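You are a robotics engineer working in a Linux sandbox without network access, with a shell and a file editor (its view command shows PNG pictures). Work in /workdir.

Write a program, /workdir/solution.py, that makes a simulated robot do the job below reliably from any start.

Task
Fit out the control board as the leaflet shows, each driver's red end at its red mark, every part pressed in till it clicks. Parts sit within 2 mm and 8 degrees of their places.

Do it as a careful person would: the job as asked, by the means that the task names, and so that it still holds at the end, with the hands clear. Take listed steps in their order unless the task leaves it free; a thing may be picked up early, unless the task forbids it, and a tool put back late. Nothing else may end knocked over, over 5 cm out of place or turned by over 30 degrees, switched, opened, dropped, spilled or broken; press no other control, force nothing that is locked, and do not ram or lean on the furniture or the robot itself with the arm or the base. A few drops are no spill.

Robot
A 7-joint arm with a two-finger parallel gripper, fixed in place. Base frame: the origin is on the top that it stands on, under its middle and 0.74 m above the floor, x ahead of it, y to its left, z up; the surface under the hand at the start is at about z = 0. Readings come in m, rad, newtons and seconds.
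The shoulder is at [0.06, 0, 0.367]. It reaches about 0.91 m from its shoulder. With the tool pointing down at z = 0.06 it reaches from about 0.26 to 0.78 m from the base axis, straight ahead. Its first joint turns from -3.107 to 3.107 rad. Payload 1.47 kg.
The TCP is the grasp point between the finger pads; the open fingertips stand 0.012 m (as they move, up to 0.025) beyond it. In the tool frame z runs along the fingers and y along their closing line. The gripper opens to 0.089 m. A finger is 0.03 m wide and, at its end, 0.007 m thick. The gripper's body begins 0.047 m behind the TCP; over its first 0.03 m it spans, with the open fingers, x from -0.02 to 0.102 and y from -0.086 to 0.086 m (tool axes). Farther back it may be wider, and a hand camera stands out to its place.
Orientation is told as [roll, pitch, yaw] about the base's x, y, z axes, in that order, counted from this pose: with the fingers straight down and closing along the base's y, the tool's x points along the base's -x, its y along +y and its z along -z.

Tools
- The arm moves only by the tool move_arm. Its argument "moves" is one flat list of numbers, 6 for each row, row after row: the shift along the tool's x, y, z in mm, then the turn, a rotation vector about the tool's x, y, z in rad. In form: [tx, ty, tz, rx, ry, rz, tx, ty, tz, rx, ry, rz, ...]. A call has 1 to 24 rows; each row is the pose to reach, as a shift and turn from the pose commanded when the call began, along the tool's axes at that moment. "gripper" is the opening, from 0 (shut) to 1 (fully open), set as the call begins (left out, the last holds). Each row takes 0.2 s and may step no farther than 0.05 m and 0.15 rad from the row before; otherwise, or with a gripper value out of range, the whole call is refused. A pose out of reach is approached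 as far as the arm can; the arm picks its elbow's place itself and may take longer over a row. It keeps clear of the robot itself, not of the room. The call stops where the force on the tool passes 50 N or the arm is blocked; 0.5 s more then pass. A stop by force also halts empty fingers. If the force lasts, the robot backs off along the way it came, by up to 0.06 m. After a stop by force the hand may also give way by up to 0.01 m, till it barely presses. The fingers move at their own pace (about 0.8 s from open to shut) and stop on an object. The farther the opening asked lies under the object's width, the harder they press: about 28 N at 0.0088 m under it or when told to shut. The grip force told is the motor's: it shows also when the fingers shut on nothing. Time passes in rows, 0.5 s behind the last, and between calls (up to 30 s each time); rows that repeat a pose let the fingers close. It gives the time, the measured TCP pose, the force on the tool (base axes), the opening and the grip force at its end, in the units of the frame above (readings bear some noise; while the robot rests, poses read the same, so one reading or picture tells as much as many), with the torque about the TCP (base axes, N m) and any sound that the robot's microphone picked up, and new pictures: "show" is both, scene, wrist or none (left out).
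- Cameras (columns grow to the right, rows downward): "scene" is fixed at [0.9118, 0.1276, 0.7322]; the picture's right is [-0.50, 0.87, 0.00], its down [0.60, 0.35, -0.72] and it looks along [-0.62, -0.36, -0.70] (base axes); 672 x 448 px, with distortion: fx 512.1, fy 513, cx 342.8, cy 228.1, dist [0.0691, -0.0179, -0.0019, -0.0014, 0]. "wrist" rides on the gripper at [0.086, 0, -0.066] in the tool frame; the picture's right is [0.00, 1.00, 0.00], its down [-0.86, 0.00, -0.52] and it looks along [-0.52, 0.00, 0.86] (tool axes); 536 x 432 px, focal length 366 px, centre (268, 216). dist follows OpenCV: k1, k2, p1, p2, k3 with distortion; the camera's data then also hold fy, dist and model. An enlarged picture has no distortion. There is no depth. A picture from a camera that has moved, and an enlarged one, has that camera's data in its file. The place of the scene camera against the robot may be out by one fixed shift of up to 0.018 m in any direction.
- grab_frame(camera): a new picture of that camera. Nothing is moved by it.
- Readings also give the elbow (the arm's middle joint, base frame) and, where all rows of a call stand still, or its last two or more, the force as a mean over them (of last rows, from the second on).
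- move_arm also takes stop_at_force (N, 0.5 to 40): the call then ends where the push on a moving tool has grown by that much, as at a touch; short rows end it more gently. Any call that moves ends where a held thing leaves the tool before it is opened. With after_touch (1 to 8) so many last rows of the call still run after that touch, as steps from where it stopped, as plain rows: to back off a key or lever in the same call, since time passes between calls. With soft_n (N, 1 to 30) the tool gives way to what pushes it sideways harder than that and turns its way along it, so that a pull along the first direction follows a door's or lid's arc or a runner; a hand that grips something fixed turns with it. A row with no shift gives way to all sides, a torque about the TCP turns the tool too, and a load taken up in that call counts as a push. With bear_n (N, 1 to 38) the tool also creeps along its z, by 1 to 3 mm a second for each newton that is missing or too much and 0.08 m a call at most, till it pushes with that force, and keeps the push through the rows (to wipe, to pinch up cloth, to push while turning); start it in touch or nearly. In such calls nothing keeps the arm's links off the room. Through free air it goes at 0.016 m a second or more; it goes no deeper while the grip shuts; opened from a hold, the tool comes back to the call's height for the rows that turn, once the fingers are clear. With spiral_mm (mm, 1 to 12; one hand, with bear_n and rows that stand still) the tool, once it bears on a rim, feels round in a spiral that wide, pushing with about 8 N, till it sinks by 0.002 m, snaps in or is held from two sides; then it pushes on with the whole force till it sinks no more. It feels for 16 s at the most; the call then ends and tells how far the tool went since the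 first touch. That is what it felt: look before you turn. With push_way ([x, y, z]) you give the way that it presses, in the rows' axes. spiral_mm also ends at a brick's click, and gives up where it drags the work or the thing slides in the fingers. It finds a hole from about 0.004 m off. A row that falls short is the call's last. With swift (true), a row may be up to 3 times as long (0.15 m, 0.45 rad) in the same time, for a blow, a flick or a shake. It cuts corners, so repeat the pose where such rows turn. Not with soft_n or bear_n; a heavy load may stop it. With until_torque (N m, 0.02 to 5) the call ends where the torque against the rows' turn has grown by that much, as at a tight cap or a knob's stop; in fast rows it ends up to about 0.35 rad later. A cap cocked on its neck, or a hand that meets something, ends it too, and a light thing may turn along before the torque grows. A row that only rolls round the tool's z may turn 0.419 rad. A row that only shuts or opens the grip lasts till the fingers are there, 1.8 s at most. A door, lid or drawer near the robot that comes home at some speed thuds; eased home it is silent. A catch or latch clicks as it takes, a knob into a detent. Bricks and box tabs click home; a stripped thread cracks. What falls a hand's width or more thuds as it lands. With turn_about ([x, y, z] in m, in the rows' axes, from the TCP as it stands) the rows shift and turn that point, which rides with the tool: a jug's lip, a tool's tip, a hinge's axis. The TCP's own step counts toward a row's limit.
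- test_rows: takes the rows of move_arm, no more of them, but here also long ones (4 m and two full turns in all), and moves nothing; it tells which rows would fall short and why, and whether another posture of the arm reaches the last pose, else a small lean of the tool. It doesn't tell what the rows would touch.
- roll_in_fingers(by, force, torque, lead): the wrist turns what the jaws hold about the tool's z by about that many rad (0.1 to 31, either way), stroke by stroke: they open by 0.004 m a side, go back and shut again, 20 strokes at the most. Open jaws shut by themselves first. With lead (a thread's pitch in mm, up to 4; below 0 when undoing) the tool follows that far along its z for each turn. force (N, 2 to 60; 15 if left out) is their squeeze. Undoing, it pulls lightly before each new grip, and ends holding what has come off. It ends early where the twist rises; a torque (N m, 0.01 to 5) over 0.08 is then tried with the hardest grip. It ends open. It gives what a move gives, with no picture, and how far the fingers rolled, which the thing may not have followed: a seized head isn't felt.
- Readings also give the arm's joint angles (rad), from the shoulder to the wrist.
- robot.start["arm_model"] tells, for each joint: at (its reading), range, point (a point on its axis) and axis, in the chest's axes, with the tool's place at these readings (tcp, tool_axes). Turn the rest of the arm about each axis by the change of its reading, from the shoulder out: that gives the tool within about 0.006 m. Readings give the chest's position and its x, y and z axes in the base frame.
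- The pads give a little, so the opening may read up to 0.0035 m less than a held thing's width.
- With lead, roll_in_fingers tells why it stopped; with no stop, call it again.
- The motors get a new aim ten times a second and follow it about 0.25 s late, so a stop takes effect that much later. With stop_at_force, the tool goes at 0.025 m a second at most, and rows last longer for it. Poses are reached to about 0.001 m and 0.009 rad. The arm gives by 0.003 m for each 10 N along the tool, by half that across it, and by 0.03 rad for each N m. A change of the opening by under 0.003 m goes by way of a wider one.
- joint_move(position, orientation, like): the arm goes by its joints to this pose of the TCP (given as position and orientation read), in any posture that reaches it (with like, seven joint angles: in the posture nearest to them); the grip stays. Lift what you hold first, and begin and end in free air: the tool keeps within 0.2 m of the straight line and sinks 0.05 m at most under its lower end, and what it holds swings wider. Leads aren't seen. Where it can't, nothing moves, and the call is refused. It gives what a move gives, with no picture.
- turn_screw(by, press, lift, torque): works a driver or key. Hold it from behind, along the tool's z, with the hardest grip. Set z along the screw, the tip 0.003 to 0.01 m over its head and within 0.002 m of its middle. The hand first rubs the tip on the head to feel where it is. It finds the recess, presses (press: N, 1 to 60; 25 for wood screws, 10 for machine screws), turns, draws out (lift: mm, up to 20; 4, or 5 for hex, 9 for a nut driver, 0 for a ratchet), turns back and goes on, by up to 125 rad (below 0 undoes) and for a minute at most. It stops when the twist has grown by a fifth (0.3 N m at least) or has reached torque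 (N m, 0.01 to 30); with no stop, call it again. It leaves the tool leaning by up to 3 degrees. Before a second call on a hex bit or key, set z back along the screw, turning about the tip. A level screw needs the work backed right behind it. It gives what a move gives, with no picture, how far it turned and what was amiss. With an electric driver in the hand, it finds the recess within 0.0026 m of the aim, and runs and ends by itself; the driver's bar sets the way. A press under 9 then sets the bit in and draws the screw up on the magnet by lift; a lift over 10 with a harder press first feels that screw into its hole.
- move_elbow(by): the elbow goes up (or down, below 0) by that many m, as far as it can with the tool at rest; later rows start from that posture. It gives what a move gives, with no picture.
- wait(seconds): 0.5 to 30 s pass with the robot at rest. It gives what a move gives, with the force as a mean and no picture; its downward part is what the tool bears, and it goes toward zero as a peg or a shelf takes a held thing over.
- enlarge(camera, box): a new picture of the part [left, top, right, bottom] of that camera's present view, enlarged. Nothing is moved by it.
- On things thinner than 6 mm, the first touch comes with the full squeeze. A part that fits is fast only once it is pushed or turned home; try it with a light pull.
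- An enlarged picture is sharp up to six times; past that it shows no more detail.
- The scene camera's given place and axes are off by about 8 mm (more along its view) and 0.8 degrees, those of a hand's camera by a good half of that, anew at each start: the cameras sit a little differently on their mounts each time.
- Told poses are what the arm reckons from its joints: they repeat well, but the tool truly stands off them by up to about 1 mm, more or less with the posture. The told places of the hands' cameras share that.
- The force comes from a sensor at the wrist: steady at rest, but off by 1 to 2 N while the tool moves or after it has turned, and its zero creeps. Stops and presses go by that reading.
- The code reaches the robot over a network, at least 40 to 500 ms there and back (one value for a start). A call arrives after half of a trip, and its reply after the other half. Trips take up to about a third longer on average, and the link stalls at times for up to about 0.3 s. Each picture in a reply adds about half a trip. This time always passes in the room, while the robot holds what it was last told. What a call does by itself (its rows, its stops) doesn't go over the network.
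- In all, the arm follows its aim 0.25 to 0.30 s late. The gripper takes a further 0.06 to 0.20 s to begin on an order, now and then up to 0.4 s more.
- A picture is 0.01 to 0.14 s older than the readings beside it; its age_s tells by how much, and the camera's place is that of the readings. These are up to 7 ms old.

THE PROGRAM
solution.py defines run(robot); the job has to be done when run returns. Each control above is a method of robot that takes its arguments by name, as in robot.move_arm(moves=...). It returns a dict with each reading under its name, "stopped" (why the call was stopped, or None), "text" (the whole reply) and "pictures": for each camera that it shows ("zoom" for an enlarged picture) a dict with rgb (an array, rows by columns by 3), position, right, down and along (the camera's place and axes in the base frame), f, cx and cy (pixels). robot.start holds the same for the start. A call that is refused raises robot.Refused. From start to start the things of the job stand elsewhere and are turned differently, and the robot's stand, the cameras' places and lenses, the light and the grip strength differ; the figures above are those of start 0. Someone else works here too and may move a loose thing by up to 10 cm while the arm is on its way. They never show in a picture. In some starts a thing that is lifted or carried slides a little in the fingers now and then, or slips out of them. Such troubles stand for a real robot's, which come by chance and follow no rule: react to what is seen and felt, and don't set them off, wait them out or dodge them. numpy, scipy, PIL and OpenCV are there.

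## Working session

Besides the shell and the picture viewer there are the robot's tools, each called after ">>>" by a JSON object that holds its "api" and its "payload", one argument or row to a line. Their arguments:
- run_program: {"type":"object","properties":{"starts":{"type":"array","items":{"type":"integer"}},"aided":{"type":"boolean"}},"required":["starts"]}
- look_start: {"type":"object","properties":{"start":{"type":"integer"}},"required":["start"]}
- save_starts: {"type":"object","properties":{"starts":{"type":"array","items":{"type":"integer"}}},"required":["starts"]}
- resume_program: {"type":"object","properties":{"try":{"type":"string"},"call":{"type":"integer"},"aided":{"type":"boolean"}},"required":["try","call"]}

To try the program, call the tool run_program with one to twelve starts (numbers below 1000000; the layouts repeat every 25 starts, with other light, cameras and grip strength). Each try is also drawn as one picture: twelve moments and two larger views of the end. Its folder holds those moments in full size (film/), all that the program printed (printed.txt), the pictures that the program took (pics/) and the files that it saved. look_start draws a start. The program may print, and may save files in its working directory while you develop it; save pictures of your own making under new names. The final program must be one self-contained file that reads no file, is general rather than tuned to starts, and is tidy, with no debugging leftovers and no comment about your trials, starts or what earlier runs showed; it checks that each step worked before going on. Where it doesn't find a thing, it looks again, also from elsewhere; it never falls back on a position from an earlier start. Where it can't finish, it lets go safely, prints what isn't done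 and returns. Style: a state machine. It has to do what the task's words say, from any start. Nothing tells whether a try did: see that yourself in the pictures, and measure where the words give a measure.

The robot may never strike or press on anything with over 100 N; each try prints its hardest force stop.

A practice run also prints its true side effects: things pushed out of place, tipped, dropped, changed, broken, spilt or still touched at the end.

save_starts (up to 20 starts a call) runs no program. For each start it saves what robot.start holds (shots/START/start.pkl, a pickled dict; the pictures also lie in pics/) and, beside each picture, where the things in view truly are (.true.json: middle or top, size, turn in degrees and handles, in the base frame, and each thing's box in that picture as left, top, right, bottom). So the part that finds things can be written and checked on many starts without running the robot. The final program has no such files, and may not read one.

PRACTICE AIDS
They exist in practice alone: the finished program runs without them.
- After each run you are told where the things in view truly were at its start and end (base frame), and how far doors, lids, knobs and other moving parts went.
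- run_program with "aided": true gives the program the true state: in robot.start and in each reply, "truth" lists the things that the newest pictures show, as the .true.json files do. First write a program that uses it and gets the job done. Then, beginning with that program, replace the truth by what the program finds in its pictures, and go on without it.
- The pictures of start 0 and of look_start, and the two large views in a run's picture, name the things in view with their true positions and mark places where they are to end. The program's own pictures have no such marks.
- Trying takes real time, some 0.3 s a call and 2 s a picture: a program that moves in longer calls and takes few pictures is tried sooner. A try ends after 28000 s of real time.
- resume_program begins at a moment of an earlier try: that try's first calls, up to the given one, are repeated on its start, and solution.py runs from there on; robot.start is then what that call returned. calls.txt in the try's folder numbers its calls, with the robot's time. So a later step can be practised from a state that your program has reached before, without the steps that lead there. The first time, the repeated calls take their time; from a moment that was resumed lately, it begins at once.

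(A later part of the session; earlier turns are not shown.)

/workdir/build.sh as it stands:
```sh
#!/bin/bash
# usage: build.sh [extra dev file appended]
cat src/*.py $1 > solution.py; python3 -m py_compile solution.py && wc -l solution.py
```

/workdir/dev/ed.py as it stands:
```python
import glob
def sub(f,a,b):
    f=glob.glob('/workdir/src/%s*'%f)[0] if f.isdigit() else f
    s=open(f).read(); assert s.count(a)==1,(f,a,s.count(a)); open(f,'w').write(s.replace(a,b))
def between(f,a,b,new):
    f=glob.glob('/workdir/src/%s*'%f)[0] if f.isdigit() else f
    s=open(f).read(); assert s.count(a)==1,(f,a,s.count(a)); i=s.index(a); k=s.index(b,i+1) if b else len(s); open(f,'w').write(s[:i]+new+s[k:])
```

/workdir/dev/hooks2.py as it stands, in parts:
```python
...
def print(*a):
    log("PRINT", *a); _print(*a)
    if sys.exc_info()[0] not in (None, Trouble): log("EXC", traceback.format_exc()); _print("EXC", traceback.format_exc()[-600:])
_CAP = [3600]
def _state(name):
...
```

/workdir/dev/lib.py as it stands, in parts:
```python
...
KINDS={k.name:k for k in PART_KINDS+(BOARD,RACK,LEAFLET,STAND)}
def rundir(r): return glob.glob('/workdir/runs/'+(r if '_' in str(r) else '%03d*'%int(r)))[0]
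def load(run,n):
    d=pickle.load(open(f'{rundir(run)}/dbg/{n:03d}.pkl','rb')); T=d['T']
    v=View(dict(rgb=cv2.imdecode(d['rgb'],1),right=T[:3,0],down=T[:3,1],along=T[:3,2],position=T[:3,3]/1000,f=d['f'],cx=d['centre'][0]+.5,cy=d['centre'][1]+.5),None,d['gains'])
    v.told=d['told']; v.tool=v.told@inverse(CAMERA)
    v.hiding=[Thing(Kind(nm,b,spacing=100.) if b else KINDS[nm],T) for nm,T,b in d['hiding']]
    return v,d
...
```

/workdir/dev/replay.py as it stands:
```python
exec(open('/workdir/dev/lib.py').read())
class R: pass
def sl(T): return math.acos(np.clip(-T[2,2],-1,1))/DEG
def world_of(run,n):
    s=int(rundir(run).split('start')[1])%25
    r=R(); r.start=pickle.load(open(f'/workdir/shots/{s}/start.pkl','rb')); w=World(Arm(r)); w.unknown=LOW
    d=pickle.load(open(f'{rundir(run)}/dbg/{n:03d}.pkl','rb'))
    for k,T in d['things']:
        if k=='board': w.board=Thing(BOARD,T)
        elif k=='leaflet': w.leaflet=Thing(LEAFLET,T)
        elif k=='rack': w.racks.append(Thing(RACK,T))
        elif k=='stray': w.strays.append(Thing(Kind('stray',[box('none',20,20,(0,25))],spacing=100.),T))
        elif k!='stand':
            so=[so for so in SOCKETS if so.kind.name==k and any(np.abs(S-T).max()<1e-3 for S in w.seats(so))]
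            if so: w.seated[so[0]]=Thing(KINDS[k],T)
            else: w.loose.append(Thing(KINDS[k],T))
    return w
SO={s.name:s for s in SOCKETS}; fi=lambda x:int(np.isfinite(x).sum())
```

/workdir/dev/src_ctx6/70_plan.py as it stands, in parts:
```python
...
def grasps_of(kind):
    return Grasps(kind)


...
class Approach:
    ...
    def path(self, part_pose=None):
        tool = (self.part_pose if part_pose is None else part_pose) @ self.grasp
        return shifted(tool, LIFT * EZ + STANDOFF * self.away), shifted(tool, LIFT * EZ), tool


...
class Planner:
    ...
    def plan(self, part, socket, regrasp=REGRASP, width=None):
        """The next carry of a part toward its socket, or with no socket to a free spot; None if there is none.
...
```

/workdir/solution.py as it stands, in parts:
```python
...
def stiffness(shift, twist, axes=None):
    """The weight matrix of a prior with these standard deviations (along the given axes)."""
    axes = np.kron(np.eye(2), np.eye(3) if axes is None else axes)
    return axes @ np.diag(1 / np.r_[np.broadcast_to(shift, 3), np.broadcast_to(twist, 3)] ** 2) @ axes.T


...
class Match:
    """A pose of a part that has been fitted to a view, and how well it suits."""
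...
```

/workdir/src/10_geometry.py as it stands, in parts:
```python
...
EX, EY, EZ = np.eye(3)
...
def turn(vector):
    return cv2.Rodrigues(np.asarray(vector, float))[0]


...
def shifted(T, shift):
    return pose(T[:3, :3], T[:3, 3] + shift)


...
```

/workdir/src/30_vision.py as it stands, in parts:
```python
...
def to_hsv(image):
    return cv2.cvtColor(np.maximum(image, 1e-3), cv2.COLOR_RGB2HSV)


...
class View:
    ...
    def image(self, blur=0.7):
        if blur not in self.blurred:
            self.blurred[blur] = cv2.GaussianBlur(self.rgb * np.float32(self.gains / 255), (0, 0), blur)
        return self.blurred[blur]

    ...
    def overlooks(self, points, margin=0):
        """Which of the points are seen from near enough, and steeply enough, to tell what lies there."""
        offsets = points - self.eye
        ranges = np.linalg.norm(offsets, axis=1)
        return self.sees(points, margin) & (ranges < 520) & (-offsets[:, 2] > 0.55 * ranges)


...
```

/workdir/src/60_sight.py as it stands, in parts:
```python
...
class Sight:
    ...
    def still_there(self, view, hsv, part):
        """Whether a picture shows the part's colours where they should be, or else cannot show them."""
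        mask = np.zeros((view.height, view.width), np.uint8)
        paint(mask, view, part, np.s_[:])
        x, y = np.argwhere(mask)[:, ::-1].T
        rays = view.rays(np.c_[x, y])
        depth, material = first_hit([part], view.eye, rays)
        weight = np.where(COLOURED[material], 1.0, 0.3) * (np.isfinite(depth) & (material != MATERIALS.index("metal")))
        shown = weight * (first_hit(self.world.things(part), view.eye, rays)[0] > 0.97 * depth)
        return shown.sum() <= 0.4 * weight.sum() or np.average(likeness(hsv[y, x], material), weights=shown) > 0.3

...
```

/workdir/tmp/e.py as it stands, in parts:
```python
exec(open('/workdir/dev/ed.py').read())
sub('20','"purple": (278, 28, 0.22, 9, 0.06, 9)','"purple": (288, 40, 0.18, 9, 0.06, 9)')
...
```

```bash
cd /workdir; export OMP_NUM_THREADS=1 OPENBLAS_NUM_THREADS=1; cat > tmp/st.py <<'E'
exec(open('/workdir/dev/replay.py').read())
import collections
A=collections.defaultdict(list); B=collections.defaultdict(list); rng=np.random.default_rng(0)
_avg=np.average; last=[1]
def avg(*a,**k): r=_avg(*a,**k); last[0]=r; return r
np.average=avg
for run in ['021_start0','021_start5','021_start6','021_start7','021_start9','021_start16','019_start8','019_start12','019_start21','019_start11']:
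    for f in sorted(glob.glob(rundir(run)+'/dbg/*_scan.jpg')):
        n=int(os.path.basename(f)[:3]); v,d=load(run,n); w=world_of(run,n); S=Sight.__new__(Sight); S.world=w; hsv=to_hsv(v.image(0.8))
        for p in w.loose:
            T=p.T
            for D,sh in ((A,0),(B,25)):
                p.T=shifted(T,turn(EZ*rng.uniform(0,6.28))@EX*sh)
                if v.overlooks(p.middle + 14 * np.array([EX, -EX, EY, -EY]), 3).all():
                    last[0]=None; S.still_there(v,hsv,p)
                    if last[0] is not None: D[p.kind.name].append((round(float(last[0]),2),run[4:],n))
            p.T=T
for k in A: A[k].sort(); B[k].sort(); print(k,len(A[k]),A[k][:4],'med',A[k][len(A[k])//2][0],'| away',[x[0] for x in B[k][-6:]])
E
python3 tmp/st.py & python3 dev/idtest.py 021_start5 8 19 23 71 101 103 13 14 55 92; wait
```

```text
stick 66 [(0.66, 'start5', 81), (0.67, 'start12', 29), (0.71, 'start6', 21), (0.71, 'start8', 21)] med 0.84 | away [0.15, 0.15, 0.18, 0.21, 0.41, 0.46]
extruder driver 108 [(0.53, 'start12', 40), (0.6, 'start5', 75), (0.65, 'start5', 70), (0.66, 'start12', 83)] med 0.8 | away [0.06, 0.06, 0.07, 0.08, 0.11, 0.11]
axis driver 123 [(0.2, 'start5', 102), (0.27, 'start5', 9), (0.27, 'start5', 24), (0.3, 'start5', 104)] med 0.71 | away [0.03, 0.04, 0.05, 0.07, 0.08, 0.09]
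wide plug 51 [(0.43, 'start8', 24), (0.73, 'start6', 128), (0.79, 'start12', 26), (0.79, 'start21', 66)] med 0.9 | away [0.17, 0.18, 0.22, 0.24, 0.28, 0.32]
yellow fuse 51 [(0.86, 'start16', 18), (0.87, 'start16', 17), (0.91, 'start16', 23), (0.94, 'start21', 90)] med 0.98 | away [0.0, 0.0, 0.0, 0.0, 0.0, 0.0]
narrow plug 105 [(0.54, 'start6', 16), (0.55, 'start5', 196), (0.6, 'start9', 177), (0.68, 'start16', 20)] med 0.88 | away [0.15, 0.16, 0.18, 0.18, 0.22, 0.58]
relay 52 [(0.17, 'start8', 190), (0.53, 'start0', 27), (0.75, 'start16', 146), (0.86, 'start16', 174)] med 0.94 | away [0.3, 0.31, 0.33, 0.33, 0.39, 0.4]
red fuse 57 [(0.16, 'start7', 13), (0.49, 'start6', 128), (0.79, 'start7', 24), (0.8, 'start16', 20)] med 0.93 | away [0.0, 0.0, 0.0, 0.0, 0.0, 0.03]
8 axis driver q0.61 s0.91 -> axis driver q0.59 s0.91 moved 0.0 turned 0 deep FREE d 415 13.5s
19 axis driver q0.00 s0.86 -> axis driver q0.00 s0.86 moved 0.0 turned 0 deep FREE d 368 12.5s
23 axis driver q0.73 s0.91 -> axis driver q0.72 s0.91 moved 0.0 turned 0  FREE d 412 1.8s
71 axis driver q0.25 s0.88 -> axis driver q0.27 s0.87 moved 0.0 turned 0 deep FREE d 265 12.8s
101 axis driver q0.52 s0.87 -> axis driver q0.48 s0.87 moved 0.0 turned 0 deep FREE d 266 12.6s
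103 axis driver q0.52 s0.89 -> axis driver q0.55 s0.89 moved 0.0 turned 0 deep FREE d 163 15.7s
13 relay q0.49 s0.27 -> STRAY q0.46 s0.25 moved 0.3 turned 2 deep FREE d 470 9.0s
14 axis driver q0.45 s0.10 -> STRAY q0.44 s0.10 moved 0.4 turned 1 deep FREE d 438 3.7s
55 wide plug q0.49 s0.31 -> STRAY q0.48 s0.32 moved 0.1 turned 0 deep FREE d 364 5.6s
92 wide plug q0.50 s0.36 -> STRAY q0.48 s0.31 moved 19.0 turned 76 deep FREE d 177 5.5s
```

```bash
cd /workdir; export OMP_NUM_THREADS=1 OPENBLAS_NUM_THREADS=1; python3 - <<'E'
exec(open('/workdir/dev/ed.py').read())
sub('60','weights=shown) > 0.3','weights=shown) > 0.18')
E
(python3 dev/plantest.py 0 1 2 3 4 5 6 7 8 9 10 11 12 > tmp/p1.txt 2>&1 &  python3 dev/plantest.py 13 14 15 16 17 18 19 20 21 22 23 24 > tmp/p2.txt 2>&1; wait); cut -c1-330 tmp/p1.txt tmp/p2.txt
```

```text
[('axis driver', 10448), ('extruder driver', 10448), ('red fuse', 8912), ('yellow fuse', 8912), ('narrow plug', 9408), ('wide plug', 9408), ('relay', 9408), ('stick', 8824)] 4.1
0 22s B r399 X: NONE(r=443 tilt 99 room 18 reach 18 seatroom 1224 reach 1127) | 20 A: w19 4>4@z17 w19 64>23 | 10 A: w19 4>4@z17 w19 72>15 | RELAY: w29 30>30@z6 w13 0>0
1 12s B r265 20 A: w19 4>4@z17 w19 64>23 | 10 A: w19 4>4@z17 w19 72>15
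2 11s B r399 10 A: w5 68>23@z9 w5 67>23 | FAN: w15 15>15
3 16s B r311 20 A: w19 4>4@z17 w19 57>30 | 10 A: w5 15>15@z9 w5 67>23
4 15s B r407 E1: w14 15>15 | 10 A: w19 4>4@z17 w19 64>23 | 24 V IN: w23 0>0@z7 w23 68>23
5 25s B r473 X: w20 53>28@z8 w14 62>38@z6 w11 0>0 | 20 A: w19 4>4@z17 w19 64>23 | 10 A: w19 4>4@z17 w19 72>15 | 24 V IN: w23 30>30@z8 w15 0>0
6 24s B r302 20 A: RAKE(r150>276 len 138 slant 42 0.6s) w19 4>4@z17 w19 64>23 | 10 A: w19 4>4@z17 w19 72>15 | FAN: w15 8>8@z7 w15 60>30@z8 w15 0>0
7 19s B r377 Z: RAKE(r735>617 len 128 slant 35 0.6s) w14 0>0 | 20 A: w19 4>4@z17 w19 64>23 | 10 A: w19 4>4@z17 w19 72>15
8 17s B r316 20 A: w19 4>4@z17 w19 64>23 | 10 A: w19 4>4@z17 w19 72>15
9 20s B r380 X: w15 37>60@z6 w11 0>0 | 20 A: w19 4>4@z17 w19 64>23 | 10 A: RAKE(r487>584 len 118 slant 35 0.4s) w19 4>4@z17 w19 72>15 | HOT END: w13 30>60@z8 w13 0>0
10 21s B r493 Z: w14 15>15 | 20 A: w19 4>4@z17 w19 64>23 | 10 A: w19 4>4@z17 w19 72>15 | FAN: w13 15>15 | RELAY: w13 53>38@z6 w13 0>0
11 21s B r346 20 A: w19 4>4@z17 w19 64>23 | 10 A: w19 4>4@z17 w19 72>15
12 16s B r376 Y: w14 15>15 | Z: w14 15>15 | 20 A: w19 4>4@z17 w19 64>23 | 10 A: w5 60>30 | 24 V IN: w23 15>15
[('axis driver', 10448), ('extruder driver', 10448), ('red fuse', 8912), ('yellow fuse', 8912), ('narrow plug', 9408), ('wide plug', 9408), ('relay', 9408), ('stick', 8824)] 4.1
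13 18s B r470 20 A: w19 26>26@z17 w19 64>23 | 10 A: w19 4>4@z17 w19 72>15 | FAN: w15 38>38@z8 w15 0>0 | 24 V IN: w23 45>45@z8 w15 0>0
14 11s B r241 20 A: w19 4>4@z17 w19 64>23 | 10 A: w19 4>4@z17 w19 72>15
15 27s B r395 20 A: RAKE(r812>735 len 138 slant 41 2.4s) w19 11>11@z17 w19 64>23 | 10 A: w19 4>4@z17 w19 72>15 | HOT END: w13 30>60@z8 w13 0>0 | 24 V IN: w23 30>60@z8 w15 0>0 | RELAY: w13 30>60@z6 w13 0>0
16 16s B r239 X: w14 62>38@z6 w11 0>0 | E0: w11 67>30@z6 w14 0>0 | 10 A: w19 4>4@z17 w19 72>15 | 24 V IN: w15 15>15 | RELAY: w13 15>15
17 15s B r408 E1: w14 15>15 | 20 A: w19 4>4@z17 w19 64>23 | 10 A: w19 4>4@z17 w19 72>15
18 16s B r346 20 A: w19 4>4@z17 w19 64>23 | 10 A: w19 4>4@z17 w19 72>15 | 24 V IN: w15 15>15
19 18s B r422 20 A: w19 4>4@z17 w19 64>23 | 10 A: w19 4>4@z17 w19 64>23 | FAN: w15 60>60@z8 w15 0>0
20 16s B r508 20 A: w19 4>4@z17 w19 64>23 | 10 A: w19 4>4@z17 w19 72>15
21 21s B r459 20 A: RAKE(r733>649 len 98 slant 25 2.1s) w19 4>4@z17 w19 64>23 | 10 A: w19 4>4@z17 w19 72>15 | FAN: w15 30>60@z8 w15 0>0
22 17s B r488 20 A: w19 4>4@z17 w19 64>23 | 10 A: w19 4>4@z17 w19 72>15
23 20s B r438 20 A: w19 4>4@z17 w19 64>23 | 10 A: w19 4>4@z17 w19 72>15
24 22s B r383 20 A: w19 4>4@z17 w19 64>23 | 10 A: w19 4>4@z17 w19 64>23 | 24 V IN: w23 3>60@z8 w15 0>0
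```

```bash
cd /workdir; export OMP_NUM_THREADS=1 OPENBLAS_NUM_THREADS=1; sed -i 's/_CAP = \[3600\]/_CAP = [7000]/' dev/hooks2.py; ./build.sh "dev/hooks.py dev/hooks2.py"; (cd tmp; python3 -c "
import sys; sys.path.insert(0,'/workdir'); import solution; print('ok')"); python3 -m pyflakes solution.py 2>&1 | head; cat > tmp/mg.py <<'E'
exec(open('/workdir/dev/replay.py').read())
for n in (173,174,169,170):
    v,d=load('021_start9',n); m=Match(KINDS[d['kind']],d['pose'],v,stiffness(2,.02),(.35,.3),limit=900); print(n,m.support,m.evidence,m.quality,m.evidence+.2*m.quality)
E
python3 tmp/mg.py
```

```text
2320 solution.py
ok
python3.13: No module named pyflakes
173 0.7774840683963274 0.6252004392911806 0.5164218351135967 0.7284848063139
174 0.7623313177320283 0.4650681796029473 0.796223827974028 0.6243129451977529
169 0.7916828361078966 0.6344625330381127 0.5559047489580486 0.7456434828297225
170 0.4377676309830019 0.32973020971375167 0.6648477090803674 0.4626997515298251
```

>>> {"api": "run_program", "payload": {
  "starts": [10,2,4,24,13,14,19,17,18,20,22,23]
}}

```text
start 10: the program ran to its end; ended at 1185 s after 745 calls; force stops 0; side effects: none; picture: runs/022_start10/film.png
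truly, at the start (base frame, m): axis driver middle [0.231, 0.004, 0.02], turned -68.0 degrees; extruder driver middle [0.251, -0.044, 0.02], turned 112.0 degrees; axis driver middle [0.484, 0.08, 0.012], turned 177.0 degrees; extruder driver middle [0.49, 0.179, 0.012], turned -130.0 degrees; axis driver middle [0.457, 0.143, 0.012], turned 56.0 degrees; firmware stick middle [0.443, 0.037, 0.027], turned -45.0 degrees; narrow terminal plug middle [0.755, -0.348, 0.01], turned -124.0 degrees; wide terminal plug middle [0.666, -0.159, 0.01], turned 34.0 degrees; narrow terminal plug middle [0.431, -0.394, 0.01], turned 33.0 degrees; blade fuse middle [0.397, -0.161, 0.002], turned 133.0 degrees; bed relay middle [0.558, -0.056, 0.015], turned 116.0 degrees; blade fuse middle [0.644, -0.115, 0.002], turned 137.0 degrees; module rack middle [0.407, 0.074, 0.008], turned -45.0 degrees; module rack middle [0.251, -0.044, 0.008], turned -68.0 degrees
truly, at the end (base frame, m): axis driver middle [0.542, -0.122, 0.025], turned -45.0 degrees; extruder driver middle [0.583, -0.163, 0.025], turned -45.0 degrees; axis driver middle [0.501, -0.081, 0.025], turned -45.0 degrees; extruder driver middle [0.563, -0.143, 0.025], turned -45.0 degrees; axis driver middle [0.522, -0.102, 0.025], turned -45.0 degrees; firmware stick middle [0.443, 0.037, 0.027], turned -45.0 degrees; narrow terminal plug middle [0.509, -0.179, 0.024], turned -45.0 degrees; wide terminal plug middle [0.459, -0.128, 0.024], turned -45.0 degrees; narrow terminal plug middle [0.486, -0.156, 0.024], turned -45.0 degrees; blade fuse middle [0.502, -0.129, 0.024], turned -45.0 degrees; bed relay middle [0.408, -0.263, 0.015], turned 45.0 degrees; blade fuse middle [0.478, -0.105, 0.024], turned 135.0 degrees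; module rack middle [0.668, -0.343, 0.008], turned -45.0 degrees; module rack middle [0.25, -0.044, 0.008], turned -68.0 degrees; module rack middle [0.739, -0.258, 0.008], turned -45.0 degrees; module rack middle [0.407, 0.074, 0.008], turned -45.0 degrees
Trouble: the part has slipped out of the fingers.
Trouble: there is no free way for the part.
Trouble: there is no free way for the part.
Trouble: there is no free way for the part.
Trouble: there is no free way for the part.
Trouble: there is no free way for the part.
Trouble: there is no free way for the part.
Trouble: there is no free way for the part.
Trouble: there is no free way for the part.
Trouble: there is no free way for the part.
Trouble: there is no free way for the part.
Trouble: there is no free way for the part.
Trouble: there is no free way for the part.
Trouble: there is no free way for the part.
Trouble: there is no free way for the part.
Trouble: there is no free way for the part.
Trouble: there is no free way for the part.
Trouble: there is no free way for the part.
Trouble: there is no free way for the part.
Trouble: there is no free way for the part.
Trouble: there is no free way for the part.
Trouble: there is no free way for the part.
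Trouble: there is no free way for the part.
Trouble: there is no free way for the part.
Trouble: there is no free way for the part.
Trouble: there is no free way for the part.
Trouble: there is no free way for the part.
Trouble: there is no free way for the part.
Trouble: there is no free way for the part.
Trouble: there is no free way for the part.
Trouble: there is no free way for the part.
Trouble: there is no free way for the part.
Trouble: there is no free way for the part.
Trouble: there is no free way for the part.
Trouble: there is no free way for the part.
Trouble: there is no free way for the part.
Trouble: there is no free way for the part.
Trouble: there is no free way for the part.
Trouble: there is no free way for the part.
Trouble: there is no free way for the part.
Trouble: there is no free way for the part.
Trouble: there is no free way for the part.
Trouble: there is no free way for the part.
Trouble: there is no free way for the part.
Trouble: there is no free way for the part.
Trouble: there is no free way for the part.
Trouble: there is no free way for the part.
Trouble: there is no free way for the part.
Trouble: there is no free way for the part.
Trouble: there is no free way for the part.
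Trouble: there is no free way for the part.
Trouble: there is no free way for the part.
Trouble: there is no free way for the part.
Trouble: there is no free way for the part.
Trouble: there is no free way for the part.
Trouble: there is no free way for the part.
Not done: RELAY, USB.

start 2: the program ran to its end; ended at 1199 s after 683 calls; force stops 0; side effects: none; picture: runs/022_start2/film.png
truly, at the start (base frame, m): axis driver middle [0.284, -0.049, 0.012], turned -29.0 degrees; extruder driver middle [0.215, -0.222, 0.012], turned 120.0 degrees; axis driver middle [0.276, -0.152, 0.012], turned 129.0 degrees; extruder driver middle [0.299, 0.118, 0.012], turned -145.0 degrees; axis driver middle [0.253, 0.045, 0.012], turned -65.0 degrees; firmware stick middle [0.414, -0.03, 0.027], turned -27.0 degrees; narrow terminal plug middle [0.754, -0.289, 0.01], turned 160.0 degrees; narrow terminal plug middle [0.538, -0.095, 0.01], turned -95.0 degrees; bed relay middle [0.348, -0.283, 0.012], turned 125.0 degrees; blade fuse middle [0.495, -0.265, 0.009], turned 50.0 degrees; module rack middle [0.368, -0.006, 0.008], turned -27.0 degrees; control board leaflet middle [0.678, -0.011, 0.133], turned -46.0 degrees; module rack middle [0.216, -0.032, 0.008], turned -45.0 degrees; module rack middle [0.633, -0.294, 0.008], turned -45.0 degrees
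truly, at the end (base frame, m): axis driver middle [0.416, -0.137, 0.025], turned -45.0 degrees; extruder driver middle [0.457, -0.178, 0.025], turned -45.0 degrees; axis driver middle [0.395, -0.117, 0.025], turned -45.0 degrees; extruder driver middle [0.477, -0.199, 0.025], turned -45.0 degrees; axis driver middle [0.436, -0.158, 0.025], turned -45.0 degrees; firmware stick middle [0.451, -0.225, 0.036], turned 135.0 degrees; narrow terminal plug middle [0.403, -0.215, 0.024], turned -45.0 degrees; wide terminal plug middle [0.352, -0.164, 0.024], turned -45.0 degrees; narrow terminal plug middle [0.38, -0.191, 0.024], turned -45.0 degrees; blade fuse middle [0.396, -0.164, 0.025], turned -45.0 degrees; bed relay middle [0.431, -0.24, 0.025], turned -45.0 degrees; blade fuse middle [0.372, -0.14, 0.024], turned 135.0 degrees; module rack middle [0.446, -0.406, 0.008], turned -11.0 degrees; module rack middle [0.633, -0.294, 0.008], turned -45.0 degrees; control board leaflet middle [0.692, 0.002, 0.133], turned -45.0 degrees; module rack middle [0.368, -0.006, 0.008], turned -27.0 degrees
All parts are fitted.

start 4: the program ran to its end; ended at 986 s after 618 calls; force stops 0; side effects: none; picture: runs/022_start4/film.png
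truly, at the start (base frame, m): axis driver middle [0.419, 0.396, 0.012], turned -138.0 degrees; extruder driver middle [0.517, 0.32, 0.012], turned 6.0 degrees; axis driver middle [0.406, 0.259, 0.012], turned 106.0 degrees; extruder driver middle [0.74, 0.345, 0.012], turned -170.0 degrees; axis driver middle [0.459, 0.269, 0.012], turned -72.0 degrees; firmware stick middle [0.567, 0.156, 0.027], turned -147.0 degrees; narrow terminal plug middle [0.135, -0.182, 0.01], turned -142.0 degrees; wide terminal plug middle [0.314, 0.047, 0.008], turned 94.0 degrees; narrow terminal plug middle [0.497, 0.042, 0.01], turned -177.0 degrees; blade fuse middle [0.31, 0.112, 0.002], turned 177.0 degrees; bed relay middle [0.285, -0.255, 0.012], turned -100.0 degrees; module rack middle [0.569, 0.315, 0.008], turned -135.0 degrees; module rack middle [0.61, 0.185, 0.008], turned -147.0 degrees; control board leaflet middle [0.647, -0.031, 0.133], turned -128.0 degrees; output pulley middle [0.718, 0.435, 0.007], turned -135.0 degrees
truly, at the end (base frame, m): axis driver middle [0.443, 0.094, 0.025], turned -135.0 degrees; extruder driver middle [0.423, 0.074, 0.025], turned -135.0 degrees; axis driver middle [0.464, 0.115, 0.025], turned -135.0 degrees; extruder driver middle [0.402, 0.053, 0.025], turned -135.0 degrees; axis driver middle [0.484, 0.135, 0.025], turned -135.0 degrees; firmware stick middle [0.376, 0.08, 0.036], turned -135.0 degrees; narrow terminal plug middle [0.386, 0.127, 0.024], turned -135.0 degrees; wide terminal plug middle [0.437, 0.178, 0.024], turned -135.0 degrees; narrow terminal plug middle [0.41, 0.15, 0.024], turned -135.0 degrees; blade fuse middle [0.437, 0.135, 0.024], turned -135.0 degrees; bed relay middle [0.361, 0.099, 0.025],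 turned -135.0 degrees; blade fuse middle [0.461, 0.159, 0.024], turned -135.0 degrees; control board leaflet middle [0.647, -0.031, 0.133], turned -128.0 degrees; module rack middle [0.223, -0.032, 0.008], turned -135.0 degrees; module rack middle [0.308, -0.102, 0.008], turned -135.0 degrees
All parts are fitted.

start 24: the program ran to its end; ended at 1148 s after 657 calls; force stops 0; side effects: none; picture: runs/022_start24/film.png
truly, at the start (base frame, m): axis driver middle [0.511, 0.412, 0.012], turned 132.0 degrees; extruder driver middle [0.653, 0.283, 0.012], turned 120.0 degrees; axis driver middle [0.393, 0.319, 0.012], turned 74.0 degrees; extruder driver middle [0.713, 0.303, 0.012], turned 164.0 degrees; axis driver middle [0.661, 0.196, 0.012], turned 75.0 degrees; firmware stick middle [0.69, 0.097, 0.027], turned -119.0 degrees; narrow terminal plug middle [0.21, 0.106, 0.01], turned 50.0 degrees; wide terminal plug middle [0.32, 0.065, 0.007], turned -83.0 degrees; narrow terminal plug middle [0.301, -0.032, 0.01], turned 176.0 degrees; blade fuse middle [0.465, -0.022, 0.002], turned -22.0 degrees; bed relay middle [0.561, 0.172, 0.012], turned -76.0 degrees; blade fuse middle [0.281, 0.159, 0.002], turned 135.0 degrees; module rack middle [0.569, 0.315, 0.008], turned -135.0 degrees
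truly, at the end (base frame, m): axis driver middle [0.443, 0.094, 0.025], turned -135.0 degrees; extruder driver middle [0.423, 0.074, 0.025], turned -135.0 degrees; axis driver middle [0.464, 0.115, 0.025], turned -135.0 degrees; extruder driver middle [0.402, 0.053, 0.025], turned -135.0 degrees; axis driver middle [0.484, 0.135, 0.025], turned -135.0 degrees; firmware stick middle [0.377, 0.079, 0.036], turned 45.0 degrees; narrow terminal plug middle [0.41, 0.15, 0.024], turned -135.0 degrees; wide terminal plug middle [0.437, 0.178, 0.024], turned -135.0 degrees; narrow terminal plug middle [0.386, 0.127, 0.024], turned -135.0 degrees; blade fuse middle [0.437, 0.135, 0.024], turned -135.0 degrees; bed relay middle [0.361, 0.099, 0.025], turned -135.0 degrees; blade fuse middle [0.461, 0.159, 0.024], turned 45.0 degrees; control board leaflet middle [0.537, -0.162, 0.133], turned -129.0 degrees; module rack middle [0.223, -0.032, 0.008], turned -135.0 degrees; module rack middle [0.308, -0.102, 0.008], turned -135.0 degrees
Trouble: the part is no longer between the fingers.
Trouble: the arm did not get through (the held thing left the tool; the commanded pose is now the measured one).
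All parts are fitted.

start 13: the program ran to its end; ended at 1137 s after 607 calls; force stops 0; side effects: none; picture: runs/022_start13/film.png
truly, at the start (base frame, m): axis driver middle [0.368, 0.103, 0.012], turned 89.0 degrees; extruder driver middle [0.288, -0.113, 0.02], turned 106.0 degrees; axis driver middle [0.394, -0.181, 0.012], turned 9.0 degrees; extruder driver middle [0.302, 0.093, 0.012], turned 16.0 degrees; axis driver middle [0.459, 0.026, 0.02], turned -19.0 degrees; firmware stick middle [0.509, 0.009, 0.027], turned -19.0 degrees; narrow terminal plug middle [0.704, -0.488, 0.01], turned 175.0 degrees; wide terminal plug middle [0.752, -0.465, 0.01], turned -100.0 degrees; narrow terminal plug middle [0.631, -0.035, 0.01], turned 61.0 degrees; blade fuse middle [0.685, -0.148, 0.002], turned 59.0 degrees; bed relay middle [0.673, -0.107, 0.012], turned -131.0 degrees; blade fuse middle [0.808, -0.243, 0.002], turned 69.0 degrees; module rack middle [0.459, 0.026, 0.008], turned -19.0 degrees; module rack middle [0.288, -0.113, 0.008], turned -74.0 degrees; control board leaflet middle [0.75, 0.033, 0.133], turned -45.0 degrees; module rack middle [0.668, -0.343, 0.008], turned -45.0 degrees
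truly, at the end (base frame, m): axis driver middle [0.542, -0.122, 0.025], turned -45.0 degrees; extruder driver middle [0.563, -0.143, 0.025], turned -45.0 degrees; axis driver middle [0.522, -0.102, 0.025], turned -45.0 degrees; extruder driver middle [0.583, -0.163, 0.025], turned -45.0 degrees; axis driver middle [0.501, -0.081, 0.025], turned -45.0 degrees; firmware stick middle [0.557, -0.19, 0.036], turned -45.0 degrees; narrow terminal plug middle [0.509, -0.179, 0.024], turned -45.0 degrees; wide terminal plug middle [0.459, -0.128, 0.024], turned -45.0 degrees; narrow terminal plug middle [0.486, -0.156, 0.024], turned -45.0 degrees; blade fuse middle [0.502, -0.129, 0.024], turned 135.0 degrees; bed relay middle [0.537, -0.205, 0.025], turned -45.0 degrees; blade fuse middle [0.478, -0.105, 0.024], turned -45.0 degrees; control board leaflet middle [0.75, 0.033, 0.133], turned -45.0 degrees; module rack middle [0.459, 0.026, 0.008], turned -19.0 degrees; module rack middle [0.668, -0.343, 0.008], turned -45.0 degrees; module rack middle [0.739, -0.258, 0.008], turned -45.0 degrees
All parts are fitted.

start 14: the program ran to its end; ended at 1118 s after 587 calls; force stops 0; side effects: none; picture: runs/022_start14/film.png
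truly, at the start (base frame, m): axis driver middle [0.198, 0.503, 0.012], turned 129.0 degrees; extruder driver middle [0.299, 0.349, 0.012], turned 164.0 degrees; axis driver middle [0.098, 0.324, 0.012], turned -173.0 degrees; extruder driver middle [0.382, 0.503, 0.012], turned -48.0 degrees; axis driver middle [0.295, 0.441, 0.012], turned 114.0 degrees; firmware stick middle [0.356, 0.259, 0.027], turned -93.0 degrees; narrow terminal plug middle [0.399, 0.191, 0.01], turned -61.0 degrees; narrow terminal plug middle [0.281, -0.162, 0.01], turned 82.0 degrees; blade fuse middle [0.406, -0.09, 0.002], turned -57.0 degrees; blade fuse middle [0.408, -0.041, 0.002], turned -177.0 degrees; module rack middle [0.23, 0.375, 0.008], turned -90.0 degrees; module rack middle [0.359, 0.311, 0.008], turned -93.0 degrees; output pulley middle [0.25, 0.565, 0.007], turned -90.0 degrees; control board leaflet middle [0.547, 0.244, 0.133], turned -94.0 degrees; double gear middle [0.32, 0.625, 0.012], turned -90.0 degrees; hand wheel middle [0.415, 0.605, 0.016], turned -50.0 degrees
truly, at the end (base frame, m): axis driver middle [0.297, 0.13, 0.025], turned -90.0 degrees; extruder driver middle [0.297, 0.101, 0.025], turned -90.0 degrees; axis driver middle [0.297, 0.188, 0.025], turned -90.0 degrees; extruder driver middle [0.297, 0.072, 0.025], turned -90.0 degrees; axis driver middle [0.297, 0.159, 0.025], turned -90.0 degrees; firmware stick middle [0.26, 0.072, 0.036], turned -90.0 degrees; narrow terminal plug middle [0.234, 0.146, 0.024], turned -90.0 degrees; wide terminal plug middle [0.234, 0.185, 0.024], turned -90.0 degrees; narrow terminal plug middle [0.234, 0.113, 0.024], turned -90.0 degrees; blade fuse middle [0.264, 0.154, 0.024], turned -90.0 degrees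; bed relay middle [0.235, 0.075, 0.025], turned -90.0 degrees; blade fuse middle [0.264, 0.188, 0.024], turned -90.0 degrees; control board leaflet middle [0.547, 0.244, 0.133], turned -94.0 degrees; module rack middle [0.359, 0.311, 0.008], turned -93.0 degrees; module rack middle [0.34, -0.105, 0.008], turned -90.0 degrees
All parts are fitted.

start 19: the program ran to its end; ended at 835 s after 587 calls; force stops 0; side effects: none; picture: runs/022_start19/film.png
truly, at the start (base frame, m): axis driver middle [0.127, 0.622, 0.012], turned 13.0 degrees; extruder driver middle [0.1, 0.39, 0.012], turned 24.0 degrees; axis driver middle [0.359, 0.367, 0.012], turned -30.0 degrees; extruder driver middle [0.174, 0.635, 0.012], turned 58.0 degrees; axis driver middle [0.336, 0.473, 0.012], turned -78.0 degrees; firmware stick middle [0.413, 0.495, 0.027], turned -83.0 degrees; narrow terminal plug middle [0.171, 0.224, 0.01], turned -9.0 degrees; wide terminal plug middle [0.433, 0.245, 0.01], turned -129.0 degrees; narrow terminal plug middle [0.149, 0.185, 0.01], turned -35.0 degrees; blade fuse middle [0.397, 0.204, 0.002], turned -90.0 degrees; bed relay middle [0.46, 0.016, 0.012], turned 45.0 degrees; blade fuse middle [0.289, 0.115, 0.002], turned -115.0 degrees; module rack middle [0.23, 0.575, 0.008], turned -90.0 degrees; module rack middle [0.407, 0.547, 0.008], turned -83.0 degrees; output pulley middle [0.25, 0.765, 0.007], turned -90.0 degrees
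truly, at the end (base frame, m): axis driver middle [0.297, 0.33, 0.025], turned -90.0 degrees; extruder driver middle [0.297, 0.301, 0.025], turned -90.0 degrees; axis driver middle [0.297, 0.388, 0.025], turned -90.0 degrees; extruder driver middle [0.297, 0.272, 0.025], turned -90.0 degrees; axis driver middle [0.297, 0.359, 0.025], turned -90.0 degrees; firmware stick middle [0.26, 0.272, 0.036], turned 90.0 degrees; narrow terminal plug middle [0.234, 0.346, 0.024], turned -89.0 degrees; wide terminal plug middle [0.234, 0.385, 0.024], turned -90.0 degrees; narrow terminal plug middle [0.234, 0.313, 0.024], turned -90.0 degrees; blade fuse middle [0.264, 0.354, 0.024], turned -90.0 degrees; bed relay middle [0.235, 0.275, 0.025], turned -90.0 degrees; blade fuse middle [0.264, 0.389, 0.024], turned -90.0 degrees; module rack middle [0.23, 0.085, 0.008], turned -90.0 degrees; module rack middle [0.34, 0.095, 0.008], turned -90.0 degrees; control board leaflet middle [0.57, 0.297, 0.133], turned -92.0 degrees
All parts are fitted.

start 17: the program ran to its end; ended at 1000 s after 694 calls; force stops 0; side effects: none; picture: runs/022_start17/film.png
truly, at the start (base frame, m): axis driver middle [0.285, 0.0, 0.012], turned 100.0 degrees; extruder driver middle [0.4, -0.17, 0.012], turned 123.0 degrees; axis driver middle [0.424, -0.271, 0.012], turned -174.0 degrees; extruder driver middle [0.23, 0.003, 0.012], turned 108.0 degrees; axis driver middle [0.381, -0.058, 0.012], turned 164.0 degrees; firmware stick middle [0.34, -0.187, 0.027], turned -90.0 degrees; narrow terminal plug middle [0.285, -0.567, 0.01], turned 72.0 degrees; wide terminal plug middle [0.175, -0.428, 0.01], turned 146.0 degrees; narrow terminal plug middle [0.148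, -0.695, 0.01], turned 65.0 degrees; blade fuse middle [0.406, -0.408, 0.002], turned 73.0 degrees; bed relay middle [0.164, -0.495, 0.012], turned -149.0 degrees; blade fuse middle [0.399, -0.45, 0.002], turned -91.0 degrees; hand wheel middle [0.415, 0.105, 0.016], turned -50.0 degrees; module rack middle [0.34, -0.135, 0.008], turned -90.0 degrees; double gear middle [0.32, 0.125, 0.012], turned -90.0 degrees; thumb nut middle [0.405, 0.185, 0.007], turned -90.0 degrees
truly, at the end (base frame, m): axis driver middle [0.297, -0.37, 0.025], turned -91.0 degrees; extruder driver middle [0.297, -0.399, 0.025], turned -90.0 degrees; axis driver middle [0.297, -0.312, 0.025], turned -90.0 degrees; extruder driver middle [0.297, -0.428, 0.025], turned -90.0 degrees; axis driver middle [0.297, -0.341, 0.025], turned -90.0 degrees; firmware stick middle [0.26, -0.428, 0.036], turned -90.0 degrees; narrow terminal plug middle [0.234, -0.354, 0.024], turned -89.0 degrees; wide terminal plug middle [0.234, -0.315, 0.024], turned -90.0 degrees; narrow terminal plug middle [0.234, -0.387, 0.024], turned -91.0 degrees; blade fuse middle [0.264, -0.347, 0.024], turned -90.0 degrees; bed relay middle [0.235, -0.425, 0.025], turned -90.0 degrees; blade fuse middle [0.264, -0.313, 0.024], turned 90.0 degrees; module rack middle [0.23, -0.615, 0.008], turned -90.0 degrees; module rack middle [0.34, -0.605, 0.008], turned -90.0 degrees; control board leaflet middle [0.571, -0.483, 0.133], turned -88.0 degrees
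Trouble: the part is no longer between the fingers.
Trouble: the hand met something on its way.
Trouble: the hand met something on its way.
Trouble: the hand met something on its way.
Trouble: the hand met something on its way.
Trouble: the hand met something on its way.
Trouble: the hand met something on its way.
Trouble: the hand met something on its way.
All parts are fitted.

start 18: the program did not end by itself; ended at 618 s after 362 calls; force stops 0; side effects: none; picture: runs/022_start18/film.png
truly, at the start (base frame, m): axis driver middle [0.309, 0.24, 0.012], turned 98.0 degrees; extruder driver middle [0.239, -0.022, 0.012], turned 56.0 degrees; axis driver middle [0.322, 0.079, 0.012], turned -45.0 degrees; extruder driver middle [0.201, 0.285, 0.012], turned 151.0 degrees; axis driver middle [0.285, 0.161, 0.012], turned -151.0 degrees; firmware stick middle [0.424, 0.107, 0.027], turned -46.0 degrees; narrow terminal plug middle [0.546, 0.0, 0.01], turned -117.0 degrees; wide terminal plug middle [0.772, -0.227, 0.01], turned 25.0 degrees; narrow terminal plug middle [0.499, -0.148, 0.01], turned -27.0 degrees; blade fuse middle [0.545, -0.081, 0.002], turned 131.0 degrees; bed relay middle [0.499, 0.044, 0.012], turned 40.0 degrees; blade fuse middle [0.638, -0.068, 0.002], turned -143.0 degrees; module rack middle [0.388, 0.145, 0.008], turned -46.0 degrees; hand wheel middle [0.184, 0.403, 0.016], turned -5.0 degrees; module rack middle [0.216, 0.11, 0.008], turned -45.0 degrees; double gear middle [0.103, 0.35, 0.012], turned -45.0 degrees
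truly, at the end (base frame, m): axis driver middle [0.436, -0.016, 0.025], turned -45.0 degrees; extruder driver middle [0.457, -0.037, 0.025], turned -45.0 degrees; extruder driver middle [0.477, -0.057, 0.025], turned -45.0 degrees; axis driver middle [0.416, 0.004, 0.025], turned -45.0 degrees; wide terminal plug middle [0.772, -0.227, 0.01], turned 25.0 degrees; narrow terminal plug middle [0.499, -0.148, 0.01], turned -27.0 degrees; blade fuse middle [0.396, -0.023, 0.024], turned -45.0 degrees; blade fuse middle [0.372, 0.001, 0.024], turned -45.0 degrees; module rack middle [0.562, -0.237, 0.008], turned -45.0 degrees; module rack middle [0.633, -0.152, 0.008], turned -45.0 degrees; control board leaflet middle [0.663, 0.114, 0.133], turned -44.0 degrees; module rack middle [0.216, 0.11, 0.008], turned -45.0 degrees

start 20: the program ran to its end; ended at 749 s after 538 calls; force stops 0; side effects: none; picture: runs/022_start20/film.png
truly, at the start (base frame, m): axis driver middle [0.414, -0.026, 0.012], turned -28.0 degrees; extruder driver middle [0.278, -0.103, 0.012], turned -110.0 degrees; axis driver middle [0.389, -0.208, 0.012], turned -121.0 degrees; extruder driver middle [0.299, 0.072, 0.012], turned -156.0 degrees; axis driver middle [0.475, -0.079, 0.012], turned 101.0 degrees; firmware stick middle [0.462, 0.01, 0.027], turned -60.0 degrees; narrow terminal plug middle [0.723, -0.207, 0.01], turned 74.0 degrees; wide terminal plug middle [0.496, -0.404, 0.01], turned -32.0 degrees; narrow terminal plug middle [0.622, -0.305, 0.01], turned -36.0 degrees; blade fuse middle [0.595, -0.079, 0.002], turned 27.0 degrees; bed relay middle [0.42, -0.417, 0.012], turned -112.0 degrees; blade fuse middle [0.596, -0.165, 0.002],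 turned 44.0 degrees; module rack middle [0.436, 0.055, 0.008], turned -60.0 degrees; hand wheel middle [0.29, 0.226, 0.016], turned -5.0 degrees; module rack middle [0.322, -0.067, 0.008], turned -45.0 degrees; control board leaflet middle [0.721, 0.011, 0.133], turned -46.0 degrees
truly, at the end (base frame, m): axis driver middle [0.542, -0.193, 0.025], turned -45.0 degrees; extruder driver middle [0.563, -0.214, 0.025], turned -45.0 degrees; axis driver middle [0.522, -0.173, 0.025], turned -45.0 degrees; extruder driver middle [0.583, -0.234, 0.025], turned -45.0 degrees; axis driver middle [0.501, -0.152, 0.025], turned -45.0 degrees; firmware stick middle [0.557, -0.261, 0.036], turned -45.0 degrees; narrow terminal plug middle [0.51, -0.25, 0.024], turned -45.0 degrees; wide terminal plug middle [0.459, -0.199, 0.024], turned -45.0 degrees; narrow terminal plug middle [0.486, -0.227, 0.024], turned -45.0 degrees; blade fuse middle [0.502, -0.2, 0.025], turned -45.0 degrees; bed relay middle [0.537, -0.276, 0.025], turned -44.0 degrees; blade fuse middle [0.478, -0.176, 0.024], turned -45.0 degrees; control board leaflet middle [0.721, 0.011, 0.133], turned -46.0 degrees; module rack middle [0.322, -0.067, 0.008], turned -45.0 degrees; module rack middle [0.668, -0.414, 0.008], turned -45.0 degrees
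All parts are fitted.

start 22: the program did not end by itself; ended at 458 s after 293 calls; force stops 0; side effects: none; picture: runs/022_start22/film.png
truly, at the start (base frame, m): axis driver middle [0.321, -0.097, 0.012], turned 107.0 degrees; extruder driver middle [0.279, -0.037, 0.012], turned -62.0 degrees; axis driver middle [0.514, -0.003, 0.012], turned -158.0 degrees; extruder driver middle [0.497, 0.162, 0.012], turned -88.0 degrees; axis driver middle [0.51, 0.114, 0.012], turned 139.0 degrees; firmware stick middle [0.467, 0.04, 0.027], turned -44.0 degrees; narrow terminal plug middle [0.59, -0.209, 0.018], turned -164.0 degrees; wide terminal plug middle [0.466, -0.278, 0.01], turned 12.0 degrees; narrow terminal plug middle [0.593, -0.371, 0.01], turned 141.0 degrees; blade fuse middle [0.675, -0.152, 0.002], turned 29.0 degrees; bed relay middle [0.546, -0.039, 0.012], turned -35.0 degrees; blade fuse middle [0.614, -0.087, 0.002], turned 96.0 degrees; module rack middle [0.43, 0.076, 0.008], turned -44.0 degrees; control board leaflet middle [0.774, 0.028, 0.133], turned -44.0 degrees; module rack middle [0.322, 0.003, 0.008], turned -45.0 degrees
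truly, at the end (base frame, m): axis driver middle [0.522, -0.102, 0.025], turned -45.0 degrees; extruder driver middle [0.563, -0.143, 0.025], turned -45.0 degrees; axis driver middle [0.501, -0.081, 0.025], turned -45.0 degrees; extruder driver middle [0.583, -0.163, 0.025], turned -45.0 degrees; axis driver middle [0.542, -0.122, 0.025], turned -45.0 degrees; firmware stick middle [0.467, 0.04, 0.027], turned -44.0 degrees; narrow terminal plug middle [0.59, -0.209, 0.018], turned -164.0 degrees; wide terminal plug middle [0.466, -0.278, 0.01], turned 12.0 degrees; narrow terminal plug middle [0.593, -0.371, 0.01], turned 141.0 degrees; blade fuse middle [0.675, -0.152, 0.002], turned 29.0 degrees; bed relay middle [0.559, -0.025, 0.007], turned -46.0 degrees; blade fuse middle [0.614, -0.087, 0.002], turned 96.0 degrees; module rack middle [0.739, -0.258, 0.008], turned -45.0 degrees; control board leaflet middle [0.774, 0.028, 0.133], turned -44.0 degrees; module rack middle [0.668, -0.343, 0.008], turned -45.0 degrees; module rack middle [0.43, 0.076, 0.008], turned -44.0 degrees
Trouble: the arm did not get through (the held thing left the tool; the commanded pose is now the measured one).

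start 23: the program ran to its end; ended at 1601 s after 1147 calls; force stops 0; side effects: none; picture: runs/022_start23/film.png
truly, at the start (base frame, m): axis driver middle [0.181, -0.146, 0.012], turned 70.0 degrees; extruder driver middle [0.056, -0.321, 0.012], turned 33.0 degrees; axis driver middle [0.27, -0.348, 0.012], turned 174.0 degrees; extruder driver middle [0.375, -0.139, 0.012], turned -78.0 degrees; axis driver middle [0.321, -0.267, 0.012], turned 32.0 degrees; firmware stick middle [0.245, -0.272, 0.027], turned -86.0 degrees; narrow terminal plug middle [0.274, -0.426, 0.01], turned -135.0 degrees; wide terminal plug middle [0.291, -0.479, 0.01], turned 111.0 degrees; narrow terminal plug middle [0.329, -0.568, 0.01], turned -56.0 degrees; blade fuse middle [0.25, -0.539, 0.002], turned -121.0 degrees; bed relay middle [0.321, -0.432, 0.012], turned 168.0 degrees; blade fuse middle [-0.054, -0.685, 0.002], turned -97.0 degrees; control board leaflet middle [0.464, -0.412, 0.133], turned -88.0 degrees; module rack middle [0.241, -0.22, 0.008], turned -86.0 degrees; module rack middle [0.13, -0.175, 0.008], turned -90.0 degrees; hand wheel middle [0.315, 0.055, 0.016], turned -50.0 degrees
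truly, at the end (base frame, m): extruder driver middle [0.197, -0.449, 0.025], turned -90.0 degrees; extruder driver middle [0.197, -0.478, 0.025], turned -90.0 degrees; firmware stick middle [0.149, -0.457, 0.02], turned 162.0 degrees; narrow terminal plug middle [0.134, -0.404, 0.024], turned -90.0 degrees; wide terminal plug middle [0.134, -0.365, 0.024], turned -90.0 degrees; narrow terminal plug middle [0.134, -0.437, 0.024], turned -90.0 degrees; blade fuse middle [0.164, -0.397, 0.024], turned -90.0 degrees; bed relay middle [0.135, -0.475, 0.025], turned -90.0 degrees; blade fuse middle [0.164, -0.362, 0.024], turned 90.0 degrees; module rack middle [0.13, -0.665, 0.008], turned -90.0 degrees; module rack middle [0.24, -0.655, 0.008], turned -90.0 degrees; module rack middle [0.241, -0.22, 0.008], turned -86.0 degrees; control board leaflet middle [0.464, -0.412, 0.133], turned -88.0 degrees; module rack middle [0.13, -0.175, 0.008], turned -90.0 degrees
Trouble: the part is no longer between the fingers.
Trouble: there is no free way for the part.
Trouble: there is no free way for the part.
Trouble: there is no free way for the part.
Trouble: the hand met something on its way.
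Trouble: there is no free way for the part.
Trouble: there is no free way for the part.
Trouble: there is no free way for the part.
Trouble: the hand met something on its way.
Trouble: the hand met something on its way.
Trouble: the hand met something on its way.
Trouble: there is no free way for the part.
Trouble: there is no free way for the part.
Trouble: there is no free way for the part.
Trouble: there is no free way for the part.
Trouble: there is no free way for the part.
Trouble: there is no free way for the part.
Trouble: there is no free way for the part.
Trouble: there is no free way for the part.
Trouble: there is no free way for the part.
Trouble: there is no free way for the part.
Trouble: there is no free way for the part.
Trouble: there is no free way for the part.
Trouble: there is no free way for the part.
Trouble: there is no free way for the part.
Trouble: there is no free way for the part.
Trouble: there is no free way for the part.
Trouble: there is no free way for the part.
Trouble: there is no free way for the part.
Trouble: there is no free way for the part.
Trouble: there is no free way for the part.
Trouble: there is no free way for the part.
Trouble: there is no free way for the part.
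Trouble: there is no free way for the part.
Trouble: there is no free way for the part.
Trouble: there is no free way for the part.
Trouble: there is no free way for the part.
Trouble: there is no free way for the part.
Trouble: there is no free way for the part.
Trouble: there is no free way for the part.
Trouble: there is no free way for the part.
Trouble: there is no free way for the part.
Trouble: there is no free way for the part.
Trouble: there is no free way for the part.
Trouble: there is no free way for the part.
Trouble: there is no free way for the part.
Trouble: there is no free way for the part.
Trouble: there is no free way for the part.
Trouble: there is no free way for the part.
Trouble: there is no free way for the part.
Trouble: there is no free way for the part.
Trouble: there is no free way for the part.
Trouble: there is no free way for the part.
Trouble: there is no free way for the part.
Trouble: there is no free way for the part.
Trouble: there is no free way for the part.
Not done: USB.
```

```bash
cd /workdir; for s in 18 22; do echo "### $s"; tail -n 8 runs/022_start$s/log.txt | cut -c1-170; tail -n 3 runs/022_start$s/calls.txt | cut -c1-200; cat runs/022_start$s/printed.txt | tail -5; done; ls runs/022_start18; ps aux | grep -i "solution\|python" | head; tail -qn1 runs/022_*/log.txt
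```

```text
### 18
  829    boardfit [417.04 -35.59  -1.02] yaw -45.01 tilt [-1.36 -0.49] s 0.75
  829    boardfit [417.06 -35.55  -1.  ] yaw -44.98 tilt [-0.9  -0.32] s 0.75
  829   #134 board here [-0.11 0.38 -0.19 | 0.1 0.0 0.0]
  829 SEATED 10 A pokes 0 carries 2 [0.45 0.05 -0.20 | -0.3 0.4 -0.2] True
  829 == INSPECT HOT END t611
  833    footprints rack [0.5, 0.13, 0.13, 0.12, 0.12, 0.12]
  836   #135 id narrow plug mid [ 499.6 -148.2    9.8] yaw -27 tilt 0 q 0.86 s 0.87 (free 0.90 0.92 low -1.4) rest d 173 3.0s
  836 #136 scan: loose 5 racks 4 strays 9
358 616.6 s joint_move
359 616.9 s grab_frame
360 617.5 s enlarge
### 22
  690    boardfit [ 523.47 -141.24   -0.74] yaw -44.78 tilt [1.86 1.11] s 0.82
  691    boardfit [ 523.46 -141.26   -0.73] yaw -44.75 tilt [ 2.11 -0.43] s 0.78
  691   #116 board here [-0.62 0.11 -0.35 | 0.0 0.0 0.0]
  691 SEATED E1 pokes 0 carries 1 [-0.17 0.14 0.50 | 0.1 -0.2 0.0] True
  691 == INSPECT 20 A t452
  693    footprints rack [0.51, 0.24, 0.23, 0.22, 0.11, 0.11]
  701   #117 id yellow fuse mid [ 674.8 -150.8    2.1] yaw -151 tilt 87 q 0.91 s 0.89 (free 0.91 0.90 low -0.4) rest d 167 7.2s
  701 #118 scan: loose 7 racks 4 strays 4
291 456.8 s joint_move
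292 457.0 s grab_frame
293 457.5 s enlarge
Trouble: the arm did not get through (the held thing left the tool; the commanded pose is now the measured one).
calls.txt
dbg
film
film.png
log.txt
pics
printed.txt
solution.py
agent     6762  0.0  0.0   4320  2800 ?        S    13:06   0:00 grep -i solution\|python
 1531 PRINT Not done: RELAY, USB.
 1281 PRINT All parts are fitted.
 1196 PRINT All parts are fitted.
 1359 PRINT All parts are fitted.
  836 #136 scan: loose 5 racks 4 strays 9
 1117 PRINT All parts are fitted.
 1505 PRINT All parts are fitted.
 1026 PRINT All parts are fitted.
  701 #118 scan: loose 7 racks 4 strays 4
 1931 PRINT Not done: USB.
 1310 PRINT All parts are fitted.
 1088 PRINT All parts are fitted.
```

```bash
cd /workdir; export OMP_NUM_THREADS=1 OPENBLAS_NUM_THREADS=1; free -m; cat /sys/fs/cgroup/memory.max /sys/fs/cgroup/memory.events /sys/fs/cgroup/memory.peak 2>/dev/null; dmesg 2>/dev/null | tail -5; df -h /workdir | tail -1; cat > tmp/mem.py <<'E'
exec(open('/workdir/dev/replay.py').read())
import resource,tracemalloc
mx=lambda:resource.getrusage(resource.RUSAGE_SELF).ru_maxrss//1024
print('loaded',mx())
for run,n,so,pos in (('022_start18',136,'HOT END',(499.6,-148,10)),('022_start22',118,'20 A',(674.8,-150.8,2))):
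    w=world_of(run,n); part=min(w.loose,key=lambda p:np.linalg.norm(p.middle-pos)); P=Planner(w)
    tracemalloc.start(); t=time.time(); g=grasps_of(part.kind); print('grasps',tracemalloc.get_traced_memory()[1]>>20,mx()); tracemalloc.reset_peak()
    c=P.plan(part,SO[so]); print(c and c.final,'%.1fs'%(time.time()-t),tracemalloc.get_traced_memory()[1]>>20,mx()); tracemalloc.stop()
E
python3 tmp/mem.py
```

```text
               total        used        free      shared  buff/cache   available
Mem:            3984         386        2806          13        1043        3598
Swap:              0           0           0
/dev/vda        252G  7.7G   74G  10% /
loaded 100
grasps 37 147
True 3.1s 169 281
grasps 30 281
False 6.9s 149 281
```

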